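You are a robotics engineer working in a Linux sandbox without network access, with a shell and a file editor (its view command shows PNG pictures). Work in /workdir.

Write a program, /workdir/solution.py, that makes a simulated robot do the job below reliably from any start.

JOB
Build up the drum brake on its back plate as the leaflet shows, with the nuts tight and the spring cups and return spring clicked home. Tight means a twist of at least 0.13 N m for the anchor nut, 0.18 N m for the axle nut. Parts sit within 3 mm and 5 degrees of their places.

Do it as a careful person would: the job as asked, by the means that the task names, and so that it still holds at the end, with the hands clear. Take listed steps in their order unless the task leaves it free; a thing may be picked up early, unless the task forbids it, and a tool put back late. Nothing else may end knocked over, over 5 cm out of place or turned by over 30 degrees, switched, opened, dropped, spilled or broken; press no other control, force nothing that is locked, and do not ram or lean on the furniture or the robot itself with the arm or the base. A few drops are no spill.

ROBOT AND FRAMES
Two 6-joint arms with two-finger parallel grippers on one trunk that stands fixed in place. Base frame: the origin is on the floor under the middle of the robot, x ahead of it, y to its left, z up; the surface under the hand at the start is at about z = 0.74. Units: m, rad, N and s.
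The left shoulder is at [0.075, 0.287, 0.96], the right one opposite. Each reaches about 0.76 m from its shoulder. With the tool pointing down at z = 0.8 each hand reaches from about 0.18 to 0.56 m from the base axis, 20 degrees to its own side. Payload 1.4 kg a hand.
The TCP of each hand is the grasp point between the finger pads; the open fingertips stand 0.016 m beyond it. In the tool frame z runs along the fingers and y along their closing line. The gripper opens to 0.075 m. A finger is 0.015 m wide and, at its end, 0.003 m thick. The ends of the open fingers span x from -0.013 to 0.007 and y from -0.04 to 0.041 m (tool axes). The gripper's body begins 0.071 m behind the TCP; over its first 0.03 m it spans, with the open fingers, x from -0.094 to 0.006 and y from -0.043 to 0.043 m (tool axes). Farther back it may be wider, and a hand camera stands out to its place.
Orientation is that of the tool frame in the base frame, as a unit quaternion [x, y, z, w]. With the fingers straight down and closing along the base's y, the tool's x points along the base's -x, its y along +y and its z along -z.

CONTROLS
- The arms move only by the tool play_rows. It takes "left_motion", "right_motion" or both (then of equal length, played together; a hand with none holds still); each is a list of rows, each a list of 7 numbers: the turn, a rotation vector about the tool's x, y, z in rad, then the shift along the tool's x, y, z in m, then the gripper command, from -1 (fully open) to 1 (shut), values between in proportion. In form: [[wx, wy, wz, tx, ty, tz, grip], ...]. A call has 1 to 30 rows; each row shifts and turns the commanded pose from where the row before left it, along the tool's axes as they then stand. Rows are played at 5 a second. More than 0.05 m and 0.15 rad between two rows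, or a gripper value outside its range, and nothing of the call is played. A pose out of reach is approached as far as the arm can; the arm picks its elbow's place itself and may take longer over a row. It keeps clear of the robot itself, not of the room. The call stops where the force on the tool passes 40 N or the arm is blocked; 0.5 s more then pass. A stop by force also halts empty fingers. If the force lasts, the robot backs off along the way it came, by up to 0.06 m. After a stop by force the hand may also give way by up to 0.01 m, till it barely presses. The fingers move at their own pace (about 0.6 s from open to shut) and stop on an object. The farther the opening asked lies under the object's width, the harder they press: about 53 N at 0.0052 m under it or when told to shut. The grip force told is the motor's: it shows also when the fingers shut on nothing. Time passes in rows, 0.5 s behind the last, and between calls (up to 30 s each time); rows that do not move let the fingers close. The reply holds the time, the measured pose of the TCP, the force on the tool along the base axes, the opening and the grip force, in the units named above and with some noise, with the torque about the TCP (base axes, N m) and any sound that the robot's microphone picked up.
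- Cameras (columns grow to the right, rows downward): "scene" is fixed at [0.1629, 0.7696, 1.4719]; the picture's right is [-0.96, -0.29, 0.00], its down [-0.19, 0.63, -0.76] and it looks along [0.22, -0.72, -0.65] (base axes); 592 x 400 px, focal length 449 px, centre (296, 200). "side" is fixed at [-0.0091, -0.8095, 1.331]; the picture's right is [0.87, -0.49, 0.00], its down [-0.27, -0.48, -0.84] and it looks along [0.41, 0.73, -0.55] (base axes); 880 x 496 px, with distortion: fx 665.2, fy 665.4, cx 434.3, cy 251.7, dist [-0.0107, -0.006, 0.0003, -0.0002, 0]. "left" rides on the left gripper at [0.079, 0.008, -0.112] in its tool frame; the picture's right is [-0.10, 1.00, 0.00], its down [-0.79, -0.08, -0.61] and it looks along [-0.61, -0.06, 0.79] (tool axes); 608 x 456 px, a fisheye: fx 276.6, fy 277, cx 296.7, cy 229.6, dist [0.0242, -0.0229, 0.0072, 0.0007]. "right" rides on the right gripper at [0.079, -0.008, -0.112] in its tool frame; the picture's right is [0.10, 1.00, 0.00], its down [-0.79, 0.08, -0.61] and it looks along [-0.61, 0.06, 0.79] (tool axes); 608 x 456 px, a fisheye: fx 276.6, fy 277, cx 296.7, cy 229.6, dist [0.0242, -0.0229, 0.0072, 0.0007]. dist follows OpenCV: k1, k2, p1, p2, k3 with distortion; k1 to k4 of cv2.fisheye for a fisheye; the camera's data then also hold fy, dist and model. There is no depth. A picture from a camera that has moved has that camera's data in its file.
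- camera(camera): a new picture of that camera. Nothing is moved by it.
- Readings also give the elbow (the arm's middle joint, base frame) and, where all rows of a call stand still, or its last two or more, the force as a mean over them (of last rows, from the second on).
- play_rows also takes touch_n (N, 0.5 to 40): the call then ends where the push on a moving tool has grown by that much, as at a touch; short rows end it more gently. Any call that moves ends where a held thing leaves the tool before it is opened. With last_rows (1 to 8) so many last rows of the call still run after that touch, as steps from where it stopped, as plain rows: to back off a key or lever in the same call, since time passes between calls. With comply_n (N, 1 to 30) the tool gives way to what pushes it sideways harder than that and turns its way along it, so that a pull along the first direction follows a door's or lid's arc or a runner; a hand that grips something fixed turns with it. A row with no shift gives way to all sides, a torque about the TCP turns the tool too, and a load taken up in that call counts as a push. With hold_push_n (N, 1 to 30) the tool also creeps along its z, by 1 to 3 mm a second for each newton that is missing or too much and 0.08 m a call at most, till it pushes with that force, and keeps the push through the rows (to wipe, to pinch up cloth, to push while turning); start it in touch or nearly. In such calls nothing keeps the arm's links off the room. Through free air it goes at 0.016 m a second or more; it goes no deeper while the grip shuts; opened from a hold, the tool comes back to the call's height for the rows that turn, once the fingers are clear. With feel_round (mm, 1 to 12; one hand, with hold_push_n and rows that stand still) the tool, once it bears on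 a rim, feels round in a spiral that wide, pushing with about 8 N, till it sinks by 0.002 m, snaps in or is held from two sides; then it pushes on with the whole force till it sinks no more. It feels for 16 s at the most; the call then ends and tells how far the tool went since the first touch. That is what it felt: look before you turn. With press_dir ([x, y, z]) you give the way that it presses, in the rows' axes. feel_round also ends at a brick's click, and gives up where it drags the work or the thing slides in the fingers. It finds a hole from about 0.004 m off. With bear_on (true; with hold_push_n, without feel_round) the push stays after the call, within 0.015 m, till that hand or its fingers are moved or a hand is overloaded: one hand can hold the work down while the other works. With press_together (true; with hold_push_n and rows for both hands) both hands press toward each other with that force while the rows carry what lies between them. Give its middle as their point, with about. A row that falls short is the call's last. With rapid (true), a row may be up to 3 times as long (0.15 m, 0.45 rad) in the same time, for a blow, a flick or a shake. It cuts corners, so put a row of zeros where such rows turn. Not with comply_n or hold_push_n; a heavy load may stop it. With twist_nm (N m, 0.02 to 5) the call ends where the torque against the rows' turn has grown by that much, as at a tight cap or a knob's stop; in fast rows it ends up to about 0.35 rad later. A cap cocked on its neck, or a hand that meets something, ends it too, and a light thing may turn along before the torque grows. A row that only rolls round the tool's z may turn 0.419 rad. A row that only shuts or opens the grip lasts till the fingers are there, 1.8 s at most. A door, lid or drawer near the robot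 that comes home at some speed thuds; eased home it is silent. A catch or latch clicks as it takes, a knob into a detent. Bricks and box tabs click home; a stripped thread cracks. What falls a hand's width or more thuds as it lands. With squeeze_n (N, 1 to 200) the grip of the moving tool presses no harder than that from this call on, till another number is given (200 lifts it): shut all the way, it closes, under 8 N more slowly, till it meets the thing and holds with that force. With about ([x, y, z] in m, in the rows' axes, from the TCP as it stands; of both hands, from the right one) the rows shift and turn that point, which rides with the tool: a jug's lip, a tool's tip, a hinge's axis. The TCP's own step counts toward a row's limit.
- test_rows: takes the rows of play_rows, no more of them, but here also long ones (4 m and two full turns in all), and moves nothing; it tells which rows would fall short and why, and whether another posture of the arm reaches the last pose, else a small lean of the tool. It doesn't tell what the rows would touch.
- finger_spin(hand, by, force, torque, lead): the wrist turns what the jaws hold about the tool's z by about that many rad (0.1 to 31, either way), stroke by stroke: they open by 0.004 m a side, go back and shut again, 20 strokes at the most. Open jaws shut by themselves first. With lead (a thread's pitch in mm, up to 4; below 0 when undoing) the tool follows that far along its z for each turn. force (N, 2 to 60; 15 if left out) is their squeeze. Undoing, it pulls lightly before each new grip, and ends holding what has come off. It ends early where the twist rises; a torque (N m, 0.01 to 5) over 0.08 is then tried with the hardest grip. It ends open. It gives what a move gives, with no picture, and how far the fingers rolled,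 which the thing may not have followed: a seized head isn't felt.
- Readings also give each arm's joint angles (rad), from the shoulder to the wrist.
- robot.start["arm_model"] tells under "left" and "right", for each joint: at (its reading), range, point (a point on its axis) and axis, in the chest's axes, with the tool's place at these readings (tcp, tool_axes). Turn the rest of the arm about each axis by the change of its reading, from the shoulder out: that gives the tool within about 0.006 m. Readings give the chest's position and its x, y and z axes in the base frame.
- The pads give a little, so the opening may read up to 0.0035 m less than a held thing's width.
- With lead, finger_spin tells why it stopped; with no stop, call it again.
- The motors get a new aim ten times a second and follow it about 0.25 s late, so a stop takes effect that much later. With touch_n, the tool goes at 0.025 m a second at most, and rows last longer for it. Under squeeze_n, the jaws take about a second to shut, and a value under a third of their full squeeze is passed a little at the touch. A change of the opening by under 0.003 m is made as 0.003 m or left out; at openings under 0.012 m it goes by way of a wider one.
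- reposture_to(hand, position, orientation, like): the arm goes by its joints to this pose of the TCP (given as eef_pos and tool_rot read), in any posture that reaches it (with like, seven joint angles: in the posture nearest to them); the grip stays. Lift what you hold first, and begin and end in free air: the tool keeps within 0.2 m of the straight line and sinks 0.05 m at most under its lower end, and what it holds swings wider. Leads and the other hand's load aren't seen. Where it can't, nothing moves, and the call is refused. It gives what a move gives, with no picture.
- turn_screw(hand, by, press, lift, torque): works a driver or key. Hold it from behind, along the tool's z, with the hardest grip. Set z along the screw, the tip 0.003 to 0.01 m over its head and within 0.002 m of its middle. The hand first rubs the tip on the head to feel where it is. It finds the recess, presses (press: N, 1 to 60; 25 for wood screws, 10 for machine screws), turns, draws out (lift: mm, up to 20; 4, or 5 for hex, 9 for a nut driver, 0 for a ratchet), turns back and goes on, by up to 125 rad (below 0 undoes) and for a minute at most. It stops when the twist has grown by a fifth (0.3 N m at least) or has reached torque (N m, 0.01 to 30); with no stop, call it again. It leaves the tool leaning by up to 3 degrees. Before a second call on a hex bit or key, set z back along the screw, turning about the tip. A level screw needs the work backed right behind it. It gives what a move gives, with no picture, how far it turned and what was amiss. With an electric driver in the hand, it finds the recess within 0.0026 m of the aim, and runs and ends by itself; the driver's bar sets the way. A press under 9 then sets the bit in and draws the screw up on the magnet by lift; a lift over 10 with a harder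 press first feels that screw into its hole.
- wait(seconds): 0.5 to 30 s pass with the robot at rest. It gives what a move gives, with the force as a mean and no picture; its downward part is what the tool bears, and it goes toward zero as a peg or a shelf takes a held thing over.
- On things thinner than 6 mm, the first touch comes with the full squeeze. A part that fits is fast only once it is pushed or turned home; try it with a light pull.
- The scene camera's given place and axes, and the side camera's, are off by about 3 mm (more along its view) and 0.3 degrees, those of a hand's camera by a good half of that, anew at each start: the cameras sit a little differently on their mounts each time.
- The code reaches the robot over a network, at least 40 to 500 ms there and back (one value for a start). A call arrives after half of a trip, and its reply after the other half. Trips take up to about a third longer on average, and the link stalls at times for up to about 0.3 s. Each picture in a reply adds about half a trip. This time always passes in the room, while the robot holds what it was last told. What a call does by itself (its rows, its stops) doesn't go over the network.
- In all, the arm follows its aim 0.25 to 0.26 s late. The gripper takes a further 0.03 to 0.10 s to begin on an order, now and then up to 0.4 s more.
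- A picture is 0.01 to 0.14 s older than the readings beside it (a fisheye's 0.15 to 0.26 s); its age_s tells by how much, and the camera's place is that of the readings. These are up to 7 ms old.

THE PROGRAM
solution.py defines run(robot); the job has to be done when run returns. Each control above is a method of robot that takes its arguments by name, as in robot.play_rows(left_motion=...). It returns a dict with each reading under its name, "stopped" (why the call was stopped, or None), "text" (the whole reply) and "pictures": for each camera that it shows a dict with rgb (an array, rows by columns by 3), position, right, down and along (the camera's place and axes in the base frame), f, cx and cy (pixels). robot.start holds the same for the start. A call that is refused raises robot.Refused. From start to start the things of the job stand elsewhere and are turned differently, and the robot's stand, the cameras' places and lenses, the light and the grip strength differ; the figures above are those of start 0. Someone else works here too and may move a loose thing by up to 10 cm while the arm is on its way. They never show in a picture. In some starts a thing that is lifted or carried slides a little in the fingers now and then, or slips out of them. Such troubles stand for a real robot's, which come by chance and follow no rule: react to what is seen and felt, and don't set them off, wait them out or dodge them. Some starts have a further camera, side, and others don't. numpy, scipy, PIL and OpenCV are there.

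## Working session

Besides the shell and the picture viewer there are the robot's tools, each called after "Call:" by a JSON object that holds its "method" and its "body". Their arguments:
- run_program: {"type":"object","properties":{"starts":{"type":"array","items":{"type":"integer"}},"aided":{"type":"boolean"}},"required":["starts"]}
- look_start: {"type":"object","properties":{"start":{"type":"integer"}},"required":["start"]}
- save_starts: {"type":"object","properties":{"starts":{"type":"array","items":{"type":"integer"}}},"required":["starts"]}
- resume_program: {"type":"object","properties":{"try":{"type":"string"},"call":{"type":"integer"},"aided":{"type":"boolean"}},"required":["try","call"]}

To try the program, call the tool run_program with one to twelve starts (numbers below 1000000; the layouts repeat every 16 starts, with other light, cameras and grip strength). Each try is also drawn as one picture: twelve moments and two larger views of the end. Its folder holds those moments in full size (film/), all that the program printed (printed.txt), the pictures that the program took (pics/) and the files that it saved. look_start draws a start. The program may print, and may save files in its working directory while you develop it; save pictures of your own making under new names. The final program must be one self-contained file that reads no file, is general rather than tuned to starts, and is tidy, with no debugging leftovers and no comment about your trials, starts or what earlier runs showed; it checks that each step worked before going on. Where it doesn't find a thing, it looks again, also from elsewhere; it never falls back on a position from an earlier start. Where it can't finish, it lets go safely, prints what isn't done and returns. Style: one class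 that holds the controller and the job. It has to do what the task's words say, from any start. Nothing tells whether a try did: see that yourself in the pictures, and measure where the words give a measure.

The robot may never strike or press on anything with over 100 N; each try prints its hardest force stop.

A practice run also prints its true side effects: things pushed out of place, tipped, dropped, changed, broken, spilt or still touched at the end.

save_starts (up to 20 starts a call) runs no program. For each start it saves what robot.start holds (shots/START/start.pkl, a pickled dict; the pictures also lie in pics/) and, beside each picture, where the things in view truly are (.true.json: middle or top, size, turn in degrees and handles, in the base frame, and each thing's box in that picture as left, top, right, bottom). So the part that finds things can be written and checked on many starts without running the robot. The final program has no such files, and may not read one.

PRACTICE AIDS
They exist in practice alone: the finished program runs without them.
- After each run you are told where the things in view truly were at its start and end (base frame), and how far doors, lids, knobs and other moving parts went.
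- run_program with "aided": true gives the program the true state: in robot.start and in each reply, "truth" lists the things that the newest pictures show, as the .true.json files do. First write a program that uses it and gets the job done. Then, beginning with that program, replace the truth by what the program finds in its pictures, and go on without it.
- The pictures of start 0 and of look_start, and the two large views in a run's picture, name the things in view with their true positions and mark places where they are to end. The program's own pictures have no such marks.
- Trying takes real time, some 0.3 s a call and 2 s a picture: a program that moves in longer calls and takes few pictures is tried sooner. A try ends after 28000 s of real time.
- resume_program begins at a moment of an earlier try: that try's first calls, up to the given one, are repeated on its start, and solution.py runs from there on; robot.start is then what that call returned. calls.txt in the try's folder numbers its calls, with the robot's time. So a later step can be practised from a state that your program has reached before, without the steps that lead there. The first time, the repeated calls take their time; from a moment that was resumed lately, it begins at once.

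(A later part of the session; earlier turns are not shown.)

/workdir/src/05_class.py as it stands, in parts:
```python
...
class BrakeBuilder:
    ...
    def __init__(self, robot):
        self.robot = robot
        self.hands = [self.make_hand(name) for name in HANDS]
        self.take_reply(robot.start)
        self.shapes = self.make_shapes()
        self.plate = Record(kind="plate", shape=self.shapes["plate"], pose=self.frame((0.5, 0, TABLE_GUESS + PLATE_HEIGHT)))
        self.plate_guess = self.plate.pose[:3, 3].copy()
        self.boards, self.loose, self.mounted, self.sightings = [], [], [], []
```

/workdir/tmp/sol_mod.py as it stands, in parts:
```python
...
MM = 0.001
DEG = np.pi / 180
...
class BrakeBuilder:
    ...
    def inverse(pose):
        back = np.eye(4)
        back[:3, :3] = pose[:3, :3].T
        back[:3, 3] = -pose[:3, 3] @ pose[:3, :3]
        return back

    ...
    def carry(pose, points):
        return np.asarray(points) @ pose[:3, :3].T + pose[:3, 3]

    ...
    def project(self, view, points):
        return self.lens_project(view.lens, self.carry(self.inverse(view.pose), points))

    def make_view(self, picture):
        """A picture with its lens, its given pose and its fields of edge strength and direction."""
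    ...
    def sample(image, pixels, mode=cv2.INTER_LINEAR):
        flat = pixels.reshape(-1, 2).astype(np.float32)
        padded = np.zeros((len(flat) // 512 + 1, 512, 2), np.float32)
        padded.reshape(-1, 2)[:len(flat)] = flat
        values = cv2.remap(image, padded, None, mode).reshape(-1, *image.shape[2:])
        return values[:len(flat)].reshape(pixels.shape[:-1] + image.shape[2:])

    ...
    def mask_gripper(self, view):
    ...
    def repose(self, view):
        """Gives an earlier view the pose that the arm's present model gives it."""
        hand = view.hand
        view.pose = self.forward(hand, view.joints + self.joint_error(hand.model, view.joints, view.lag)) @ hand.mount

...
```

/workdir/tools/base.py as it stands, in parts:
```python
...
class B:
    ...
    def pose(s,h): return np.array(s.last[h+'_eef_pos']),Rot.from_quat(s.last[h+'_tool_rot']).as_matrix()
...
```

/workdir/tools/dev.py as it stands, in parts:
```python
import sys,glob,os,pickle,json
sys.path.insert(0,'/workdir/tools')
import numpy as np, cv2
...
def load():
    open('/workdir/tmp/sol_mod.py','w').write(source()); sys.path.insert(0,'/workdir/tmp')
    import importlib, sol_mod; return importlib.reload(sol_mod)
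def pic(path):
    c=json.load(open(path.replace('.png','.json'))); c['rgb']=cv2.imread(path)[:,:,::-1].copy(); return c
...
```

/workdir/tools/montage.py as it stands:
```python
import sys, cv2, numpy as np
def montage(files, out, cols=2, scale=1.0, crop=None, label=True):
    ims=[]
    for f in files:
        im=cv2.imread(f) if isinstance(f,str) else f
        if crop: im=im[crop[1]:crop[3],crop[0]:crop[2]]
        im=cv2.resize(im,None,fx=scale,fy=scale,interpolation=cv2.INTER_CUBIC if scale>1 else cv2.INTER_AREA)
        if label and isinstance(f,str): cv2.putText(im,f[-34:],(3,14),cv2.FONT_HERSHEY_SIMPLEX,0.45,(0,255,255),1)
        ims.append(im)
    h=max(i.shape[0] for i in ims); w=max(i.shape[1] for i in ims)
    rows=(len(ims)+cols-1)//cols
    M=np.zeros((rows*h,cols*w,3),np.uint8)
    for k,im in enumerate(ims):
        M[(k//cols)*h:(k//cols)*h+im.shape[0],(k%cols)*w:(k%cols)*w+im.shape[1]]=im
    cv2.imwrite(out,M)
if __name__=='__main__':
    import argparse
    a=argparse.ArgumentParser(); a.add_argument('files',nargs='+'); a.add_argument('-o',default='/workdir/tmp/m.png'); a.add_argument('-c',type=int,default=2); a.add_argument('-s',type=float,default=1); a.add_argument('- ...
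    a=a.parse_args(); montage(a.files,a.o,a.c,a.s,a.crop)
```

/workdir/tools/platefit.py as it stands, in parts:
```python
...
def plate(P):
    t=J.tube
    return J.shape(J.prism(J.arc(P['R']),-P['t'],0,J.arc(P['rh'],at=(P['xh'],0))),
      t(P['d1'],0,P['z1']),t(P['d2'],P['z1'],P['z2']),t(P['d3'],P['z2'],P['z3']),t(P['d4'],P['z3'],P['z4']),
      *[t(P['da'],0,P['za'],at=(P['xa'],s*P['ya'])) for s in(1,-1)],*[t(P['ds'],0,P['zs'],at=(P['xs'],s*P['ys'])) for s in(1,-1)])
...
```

```bash
cd /workdir; cat runs/009_start*/log.txt | grep settle | tr -d '[]' | awk '{if($12*$12+$13*$13+$14*$14>9)print}' | head; cat > tools/runs.py <<'E'
import sys; sys.path.insert(0,'/workdir/tools')
from dev import *
M=load(); R=M.Record; MM=1e-3; DEG=np.pi/180
class Stub:
    def __init__(s): s.start=pickle.load(open('/workdir/shots/0/start.pkl','rb'))
class Job(M.BrakeBuilder):
    def note(s,*a):
        if s.verbose: print(*[np.round(x,3) if isinstance(x,(float,np.ndarray,np.floating)) else x for x in a])
    def keep(s,v): pass
    verbose=False
_sh=None
def loadrun(run,repose=True):
    global _sh
    if _sh is not None: Job.make_shapes=lambda s:_sh
    J=Job(Stub()); _sh=J.shapes; st=pickle.load(open(run+'/state.pkl','rb')); J.plate.pose=st['plate']; J.plate_guess=st['plate'][:3,3].copy(); H={h.name:h for h in J.hands}
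    for n,h in H.items(): h.model,h.mount=st['hands'][n]
    J.sightings=[R(**{**x,'hand':H[x['hand']]}) for x in st['sightings']]
    V=[]; T={}
    for k in st['kept']:
        f=glob.glob(run+'/pics/%03d_%s.png'%(k['n'],k['hand']))
        if not f: print('missing',k['n']); continue
        v=J.make_view(pic(f[0])); v.__dict__.update(k); v.hand=H[k['hand']]; v.lit=v.free.copy(); J.mask_gripper(v); v.f=f[0]
        if repose: J.repose(v)
        V.append(v); t=k['truth']
        for t in (t['things'] if isinstance(t,dict) else t or []): T[t['name'],tuple(t['centre'])]=t
    return J,V,list(T.values())
def zoom(J,v,c,half,px=300,gamma=0.8):
    # perspective crop looking at point c, up = world z
    d=c-v.pose[:3,3]; d/=np.linalg.norm(d); r=np.cross(d,[0,0,1]); r/=np.linalg.norm(r); u=np.cross(d,r); a=np.linspace(-half,half,px); A,B=np.meshgrid(a,a)
    im=J.sample(v.rgb,J.project(v,c+A[...,None]*r+B[...,None]*u),cv2.INTER_CUBIC)[:,:,::-1]
    return (255*(im/255.)**gamma).astype(np.uint8)
E
cat > tmp/t8.py <<'E'
import sys; sys.path.insert(0,'/workdir/tools')
from runs import *
ims=[]
for s in(2,12,13):
    J,V,T=loadrun('runs/009_start%d'%s)
    for v in V:
        if v.tag in('survey',) or 'shoe' in v.tag or 'blue' in v.tag and s!=2 or ('link' in v.tag or 'washer' in v.tag or 'hub' in v.tag) and s!=12 or 'anchor bush' in v.tag and s!=2 or 'roller' in v.tag and s!=12: continue
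        P=v.pose@J.inverse(v.hand.mount); c=J.carry(P,[.05,0,.07] if 0 else [.025,0,.05]); t=min(T,key=lambda t:np.linalg.norm(t['centre']-c))
        ims.append(zoom(J,v,c,max(t['size'])*.55+.012,240))
montage(ims[:32],'tmp/m.png',8); print(len(ims))
E
python tmp/t8.py
```

```text
34 50 61 settle left 0.26 0.61 0.03 0.49 0.20 0.28 -4.20 0.11 -6.12
36 57 66 settle left -0.22 -0.08 0.52 -0.44 -0.21 -0.15 1.19 2.27 -1.93
38 64 71 settle left 0.05 -0.12 -1.40 0.66 0.04 0.04 1.32 -1.85 7.53
40 70 75 settle left -0.14 -0.00 1.33 -0.48 -0.21 -0.04 -1.41 2.86 -6.89
43 80 82 settle right 0.13 0.26 0.80 -0.38 -0.22 -0.06 -2.97 0.71 -6.23
52 110 110 settle left 0.45 0.11 0.17 -0.68 -0.41 0.24 0.44 -4.27 -1.07
58 128 124 settle left 0.02 -0.04 -0.34 -0.13 0.18 0.04 2.74 -0.77 2.04
69 154 147 settle left 0.08 -0.05 -0.71 0.69 0.09 0.03 0.49 -1.13 4.27
71 159 154 settle left -0.18 1.00 -0.24 0.13 -0.04 -0.17 -1.50 2.89 -8.92
88 206 201 settle right -0.01 -0.08 -0.37 0.02 -0.01 -0.10 1.88 -0.37 2.61
missing 6
missing 7
missing 9
missing 10
missing 12
missing 13
missing 15
missing 16
missing 18
missing 19
missing 27
missing 28
missing 30
missing 31
missing 37
missing 39
missing 41
missing 44
missing 47
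missing 49
missing 51
missing 54
missing 56
missing 58
missing 60
missing 62
missing 64
missing 66
missing 68
missing 70
missing 72
missing 75
missing 77
missing 79
missing 81
missing 83
missing 85
missing 87
missing 89
missing 91
missing 6
missing 7
missing 9
missing 10
missing 12
missing 13
missing 15
missing 16
missing 18
missing 19
missing 27
missing 28
missing 30
missing 31
missing 37
missing 39
missing 41
missing 44
missing 46
missing 48
missing 50
missing 53
missing 55
missing 57
missing 59
missing 61
missing 63
missing 65
missing 67
missing 70
missing 72
missing 75
missing 77
missing 79
missing 81
missing 83
missing 85
missing 87
missing 89
missing 91
missing 6
missing 7
missing 9
missing 10
missing 12
missing 13
missing 15
missing 16
missing 18
missing 19
missing 27
missing 28
missing 30
missing 31
missing 34
missing 36
missing 38
missing 40
missing 43
missing 45
missing 47
missing 49
missing 52
missing 55
missing 57
missing 59
missing 61
missing 63
missing 66
missing 68
missing 70
missing 72
missing 75
missing 77
missing 79
missing 81
missing 83
missing 85
missing 87
missing 89
missing 91Traceback (most recent call last):
  File "/workdir/tmp/t8.py", line 10, in <module>
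    montage(ims[:32],'tmp/m.png',8); print(len(ims))
    ~~~~~~~^^^^^^^^^^^^^^^^^^^^^^^^
  File "/workdir/tools/montage.py", line 10, in montage
    h=max(i.shape[0] for i in ims); w=max(i.shape[1] for i in ims)
ValueError: max() iterable argument is empty
```

```bash
cd /workdir; ls; wc -l src/*.py tools/*.py exp/*.py; ls runs; ls runs/009_start2 runs/009_start2/pics | head -100
```

```text
exp
pics
runs
shots
solution.py
src
start0
tmp
tools
   14 src/00_head.py
   42 src/05_class.py
  168 src/10_geom.py
   19 src/15_shapes.py
  142 src/20_vision.py
  172 src/30_arm.py
  126 src/40_calib.py
  178 src/50_move.py
   44 tools/ba0.py
   57 tools/ba1.py
   48 tools/base.py
    6 tools/build.py
   25 tools/dev.py
   23 tools/fake.py
   54 tools/geo.py
   34 tools/harness.py
   42 tools/kin2.py
   37 tools/kinfit.py
   18 tools/layout0.py
   19 tools/montage.py
   66 tools/platefit.py
   19 tools/plot.py
   31 tools/runs.py
   36 tools/shapeba.py
   18 exp/survey.py
 1438 total
002_start7
003_start0
004_start0
005_start13
005_start14
005_start4
005_start5
006_start0
006_start1
006_start16
006_start3
007_start0
007_start3
007_start4
008_start0
008_start1
008_start3
008_start5
009_start12
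009_start13
009_start2
009_start4
009_start7
009_start9
runs/009_start2:
calls.txt
film
film.png
log.txt
pics
printed.txt
replies.txt
solution.py
state.pkl

runs/009_start2/pics:
000_left.json
000_left.png
000_right.json
000_right.png
000_scene.json
000_scene.png
000_side.json
000_side.png
001_scene.json
001_scene.png
002_side.json
002_side.png
004_scene.json
004_scene.png
007_left.json
007_left.png
008_right.json
008_right.png
010_left.json
010_left.png
011_right.json
011_right.png
014_left.json
014_left.png
015_right.json
015_right.png
017_left.json
017_left.png
018_right.json
018_right.png
021_left.json
021_left.png
022_right.json
022_right.png
024_left.json
024_left.png
025_right.json
025_right.png
028_left.json
028_left.png
029_right.json
029_right.png
031_left.json
031_left.png
032_right.json
032_right.png
035_left.json
035_left.png
036_right.json
036_right.png
042_left.json
042_left.png
045_left.json
045_left.png
048_left.json
048_left.png
051_left.json
051_left.png
055_right.json
055_right.png
059_right.json
059_right.png
062_right.json
062_right.png
065_right.json
065_right.png
069_left.json
069_left.png
071_left.json
071_left.png
074_left.json
074_left.png
077_left.json
077_left.png
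079_left.json
079_left.png
082_left.json
082_left.png
084_left.json
084_left.png
087_left.json
087_left.png
089_left.json
089_left.png
092_left.json
092_left.png
096_right.json
096_right.png
```

```bash
cd /workdir; cat src/00_head.py src/05_class.py src/10_geom.py src/15_shapes.py
```

```text
"""Builds up the drum brake on its back plate with two soft arms and their hand cameras."""
from types import SimpleNamespace as Record

import cv2
import numpy as np
from scipy.spatial.transform import Rotation

MM = 0.001
DEG = np.pi / 180
HANDS = ("left", "right")
SIDE = {"left": -1, "right": 1}
UP = np.array([0.0, 0.0, 1.0])
DOWN = np.diag([-1.0, 1.0, -1.0])

# The arm: joint limits, the dead band that friction gives each joint, and the signs of the dither that beats it.
JOINT_LOW = np.array([-2.583, -1.535, 0.46, -1.535, 0.035, -2.059])
JOINT_HIGH = np.array([3.019, 2.059, 3.054, 1.535, 3.106, 2.059])
JOINT_MIDDLE = np.array([0.3, 0.7, 1.5, 1.0, 1.57, 0.0])
PLAY = np.array([0.4, 1.6, 1.2, 0.85, 0.8, 0.75]) * DEG
DITHER = PLAY * [1, 1, -1, 1, 1, 1]
WRIST_TO_TCP = np.array([0.044, 0.0, 0.1663])
FULL_OPENING = 0.075
CAMERA_MOUNT = {"left": (0.079, 0.008, -0.1118, -0.4964, -0.5470, 1.6018),
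                "right": (0.079, -0.008, -0.1118, -0.5345, -0.4838, 1.4152)}

# A finger in the tool frame, in mm: along z, the span in x and the thickness; and its two outlines as the camera sees them.
FINGER = np.array([[16, -6, 5.5, 3], [10, -10, 6.5, 3.5], [0, -17, 7, 5], [-10, -24, 8, 6.5], [-30, -38, 9, 13],
                   [-45, -52, 10, 20], [-62, -90, 11, 28]])
FINGER_LINES = (((-0.5, -0.3, 16.4), (-7.5, 0, 13.9), (-13.5, -0.5, 4.9), (-33.5, -0.4, -25.1)),
                ((3.5, 4.7, 14.9), (6.5, 5, -0.1), (7.5, 5.6, -10.1), (8, 8.5, -20.1), (8.5, 12.2, -30.1), (9.5, 17.2, -45.1)))

# Hand stances: x, y toward the hand's own side, z, heading toward that side and tilt (degrees).
PARKED = (0.3, 0.4, 0.98, 15, 5)
SURVEY = ((0.3, 0.44, 0.95, 10, 3), (0.3, 0.26, 0.95, -10, 3), (0.3, 0.07, 0.95, -25, 5), (0.43, 0.07, 0.95, -25, 18),
          (0.45, 0.25, 0.95, -20, 14), (0.45, 0.43, 0.95, 15, 16), (0.57, 0.41, 0.95, 5, 33), (0.57, 0.25, 0.95, -10, 32),
          (0.54, 0.08, 0.95, -20, 35))

TABLE_GUESS = 0.74
PLATE_HEIGHT = 0.052

EDGE_FLOOR = 2.5
EDGE_NOISE = 0.7


class BrakeBuilder:
    """Controller and job: sees the parts, plans the grips and builds up the brake."""

    def __init__(self, robot):
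        self.robot = robot
        self.hands = [self.make_hand(name) for name in HANDS]
        self.take_reply(robot.start)
        self.shapes = self.make_shapes()
        self.plate = Record(kind="plate", shape=self.shapes["plate"], pose=self.frame((0.5, 0, TABLE_GUESS + PLATE_HEIGHT)))
        self.plate_guess = self.plate.pose[:3, 3].copy()
        self.boards, self.loose, self.mounted, self.sightings = [], [], [], []

    # ------------------------------------------------------------------ frames and shapes

    @staticmethod
    def frame(position=(0, 0, 0), turn=(0, 0, 0)):
        """A 4 x 4 pose from a position and a rotation vector or matrix."""
        pose = np.eye(4)
        turn = np.array(turn, float)
        pose[:3, :3] = turn if turn.ndim == 2 else cv2.Rodrigues(turn)[0]
        pose[:3, 3] = position
        return pose

    @staticmethod
    def inverse(pose):
        back = np.eye(4)
        back[:3, :3] = pose[:3, :3].T
        back[:3, 3] = -pose[:3, 3] @ pose[:3, :3]
        return back

    @staticmethod
    def carry(pose, points):
        return np.asarray(points) @ pose[:3, :3].T + pose[:3, 3]

    @staticmethod
    def twist(pose):
        """Shift and rotation vector of a pose, as six numbers."""
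        return np.r_[pose[:3, 3], Rotation.from_matrix(pose[:3, :3]).as_rotvec()]

    @staticmethod
    def arc(radius, start=0.0, end=360.0, at=(0, 0)):
        """Points of an arc; lengths in mm, angles in degrees."""
        count = int(np.clip(abs(end - start) * DEG * radius / 1.2, abs(end - start) / 15, abs(end - start) / 1.5))
        angles = np.linspace(start, end, count + 1, endpoint=abs(end - start) < 360) * DEG
        return np.c_[np.cos(angles), np.sin(angles)] * radius + at

    @staticmethod
    def prism(outline, low, high, *holes):
        """An upright prism (given in mm) with its outlines and a table of signed distances."""
        size = np.ptp(outline, axis=0).max() * MM
        loops = []
        for loop in (outline, *holes):
            loop = np.array(loop, float) * MM
            ahead = np.roll(loop, -1, axis=0)
            pieces = np.ceil(np.linalg.norm(ahead - loop, axis=1) / max(1.5 * MM, size / 70)).astype(int)
            loop = np.vstack([np.linspace(a, b, n, endpoint=False) for a, b, n in zip(loop, ahead, pieces)])
            area = cv2.contourArea(loop.astype(np.float32), True)
            loops.append(loop if (area > 0) == (not loops) else loop[::-1])
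        cell = max(0.15 * MM, size / 700)
        margin = min(size, 20 * MM)
        corner = loops[0].min(0) - margin
        columns, rows = ((loops[0].max(0) + margin - corner) / cell).astype(int) + 1
        inside = np.zeros((rows, columns), np.uint8)
        cv2.fillPoly(inside, [np.round((loop - corner) / cell * 16).astype(np.int32) for loop in loops], 1, shift=4)
        table = (cv2.distanceTransform(1 - inside, cv2.DIST_L2, 5)
                 - np.maximum(cv2.distanceTransform(inside, cv2.DIST_L2, 5) - 1, 0)) * cell
        middle = (loops[0].min(0) + loops[0].max(0)) / 2
        return Record(loops=loops, low=low * MM, high=high * MM, cell=cell, corner=corner, table=table,
                      middle=middle, radius=np.linalg.norm(loops[0] - middle, axis=1).max())

    def tube(self, outer, low, high, bore=0.0, at=(0, 0)):
        return self.prism(self.arc(outer / 2, at=at), low, high, *([self.arc(bore / 2, at=at)] if bore else []))

    @staticmethod
    def shape(*prisms):
        """A rigid shape of prisms, with all their outline segments in flat arrays."""
        starts, ends, spans, follows, owners = [], [], [], [], []
        for number, prism in enumerate(prisms):
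            for index, loop in enumerate(prism.loops):
                follows.append(np.roll(np.arange(len(loop)), -1) + sum(map(len, starts)))
                starts.append(loop)
                ends.append(np.roll(loop, -1, axis=0))
                spans.append(np.tile([prism.low, prism.high], (len(loop), 1)))
                owners.append(np.tile([number, index], (len(loop), 1)))
        starts, ends, spans = np.vstack(starts), np.vstack(ends), np.vstack(spans)
        along = (ends - starts) / np.linalg.norm(ends - starts, axis=1, keepdims=True)
        low, high = np.r_[starts.min(0), spans.min()], np.r_[starts.max(0), spans.max()]
        return Record(prisms=prisms, middles=(starts + ends) / 2, ends=ends, along=along, spans=spans,
                      follows=np.concatenate(follows), owners=np.vstack(owners), low=low, high=high,
                      centre=(low + high) / 2, radius=np.linalg.norm(high - low) / 2)

    @staticmethod
    def wires(*lines):
        """A shape that is nothing but edges: open lines through points given in mm."""
        points, directions = [], []
        for line in lines:
            for a, b in zip(np.array(line[:-1]) * MM, np.array(line[1:]) * MM):
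                length = np.linalg.norm(b - a)
                count = int(np.ceil(length / (1.5 * MM)))
                points.append(a + np.outer((np.arange(count) + 0.5) / count, b - a))
                directions.append(np.tile((b - a) / length, (count, 1)))
        return Record(prisms=(), points=np.vstack(points), directions=np.vstack(directions))

    @staticmethod
    def outline_distance(prism, points):
        """Signed distance of points from a prism's outline, seen along its axis."""
        cells = (points[..., :2] - prism.corner) / prism.cell
        kept = np.clip(cells, 0, np.array(prism.table.shape[::-1]) - 1)
        index = (kept + 0.5).astype(int)
        near = prism.table[index[..., 1], index[..., 0]]
        beyond = np.hypot(*np.moveaxis(cells - kept, -1, 0)) * prism.cell
        far = np.hypot(*np.moveaxis(points[..., :2] - prism.middle, -1, 0)) - prism.radius
        return np.where(beyond > 0, np.maximum(np.hypot(near, beyond), far), near)

    def distance(self, bodies, points, limit=0.03):
        """Signed distance of each point from the nearest of the bodies, up to a limit."""
        flat = points.reshape(-1, 3)
        nearest = np.full(len(flat), limit)
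        for body in bodies:
            local = self.carry(self.inverse(body.pose), flat)
            close = np.flatnonzero(np.all((local > body.shape.low - limit) & (local < body.shape.high + limit), axis=1))
            if len(close):
                local = local[close]
                for prism in body.shape.prisms:
                    across = self.outline_distance(prism, local)
                    along = np.maximum(prism.low - local[:, 2], local[:, 2] - prism.high)
                    gap = np.hypot(np.maximum(across, 0), np.maximum(along, 0)) + np.minimum(np.maximum(across, along), 0)
                    nearest[close] = np.minimum(nearest[close], gap)
        return nearest.reshape(points.shape[:-1])

    def hidden(self, bodies, points, eye):
        """Which points the bodies hide from the eye."""
        covered = np.zeros(len(points), bool)
        steps = np.array([0.04, 0.2, 0.35, 0.5, 0.65, 0.8, 0.96])
        for body in bodies:
            back = self.inverse(body.pose)
            local = self.carry(back, points)
            ray = self.carry(back, eye) - local + 1e-9
            flat = (ray[:, :2] ** 2).sum(1)
            for prism in body.shape.prisms:
                offset = prism.middle - local[:, :2]
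                mid = (offset * ray[:, :2]).sum(1) / flat
                half = np.sqrt(np.maximum(mid ** 2 - ((offset ** 2).sum(1) - prism.radius ** 2) / flat, 0))
                levels = (np.array([[prism.low + 0.1 * MM], [prism.high - 0.1 * MM]]) - local[:, 2]) / ray[:, 2]
                enter = np.maximum(np.maximum(levels.min(0), mid - half), 0)
                leave = np.minimum(np.minimum(levels.max(0), mid + half), 1)
                hit = np.flatnonzero((leave > enter) & ~covered)
                if len(hit):
                    share = enter[hit, None] + (leave - enter)[hit, None] * steps
                    samples = local[hit, None] + ray[hit, None] * share[..., None]
                    covered[hit] = self.outline_distance(prism, samples).min(1) < -0.1 * MM - prism.cell
        return covered

    def contour(self, body, eye):
        """A body's edges and silhouettes that face the eye: points, directions, ways to the nearer twin edge, segments."""
        shape, turn = body.shape, body.pose[:3, :3].T
        if not shape.prisms:
            count = len(shape.points)
            return self.carry(body.pose, shape.points), shape.directions @ turn, np.zeros((count, 3)), np.arange(count)
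        local = self.carry(self.inverse(body.pose), eye)
        sight = local[:2] - shape.middles
        facing = sight[:, 0] * shape.along[:, 1] > sight[:, 1] * shape.along[:, 0]
        points, directions, twins, segments = [], [], [], []
        for level, exposed in ((0, local[2] < shape.spans[:, 0]), (1, local[2] > shape.spans[:, 1])):
            seen = np.flatnonzero(facing | exposed)
            twins.append(np.outer((shape.spans[seen, 1 - level] - shape.spans[seen, level]) * ~exposed[seen], UP))
            points.append(np.c_[shape.middles[seen], shape.spans[seen, level]])
            directions.append(np.c_[shape.along[seen], np.zeros(len(seen))])
            segments.append(seen)
        for index in np.flatnonzero(facing != facing[shape.follows]):
            low, high = shape.spans[index]
            count = max(1, int((high - low) / (1.5 * MM)))
            heights = low + (np.arange(count) + 0.5) * (high - low) / count
            points.append(np.c_[np.tile(shape.ends[index], (count, 1)), heights])
            directions.append(np.tile(UP, (count, 1)))
            twins.append(np.zeros((count, 3)))
            segments.append(np.full(count, index))
        return (self.carry(body.pose, np.vstack(points)), np.vstack(directions) @ turn, np.vstack(twins) @ turn,
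                np.concatenate(segments))

    @staticmethod
    def box(x0, x1, y0, y1):
        return np.array([(x0, y0), (x1, y0), (x1, y1), (x0, y1)], float)

    def make_shapes(self):
        """The things of the job, in mm. A part's origin is the middle of its underside."""
        tube, prism, shape, arc, box = self.tube, self.prism, self.shape, self.arc, self.box
        sides = (1, -1)
        shapes = {
            "plate": shape(prism(arc(122), -4, 0, arc(10, at=(82, 0))), tube(60, 0, 4.2), tube(33.3, 4.2, 26),
                           tube(20, 26, 74), tube(16, 74, 96),
                           *[tube(10, 0, 20, at=(-80, 24 * side)) for side in sides],
                           *[tube(9.5, 20, 36, at=(-80, 24 * side)) for side in sides],
                           *[tube(6, 0, 40, at=(0, 88 * side)) for side in sides]),
            "stand": shape(prism(box(-95, 95, -95, 95), -52, -4)),
            "leaflet": shape(*[prism(box(210 + 0.55 * z, 370, -215, 215), z - 52, z - 22) for z in range(0, 280, 30)]),
        }
        return shapes
```

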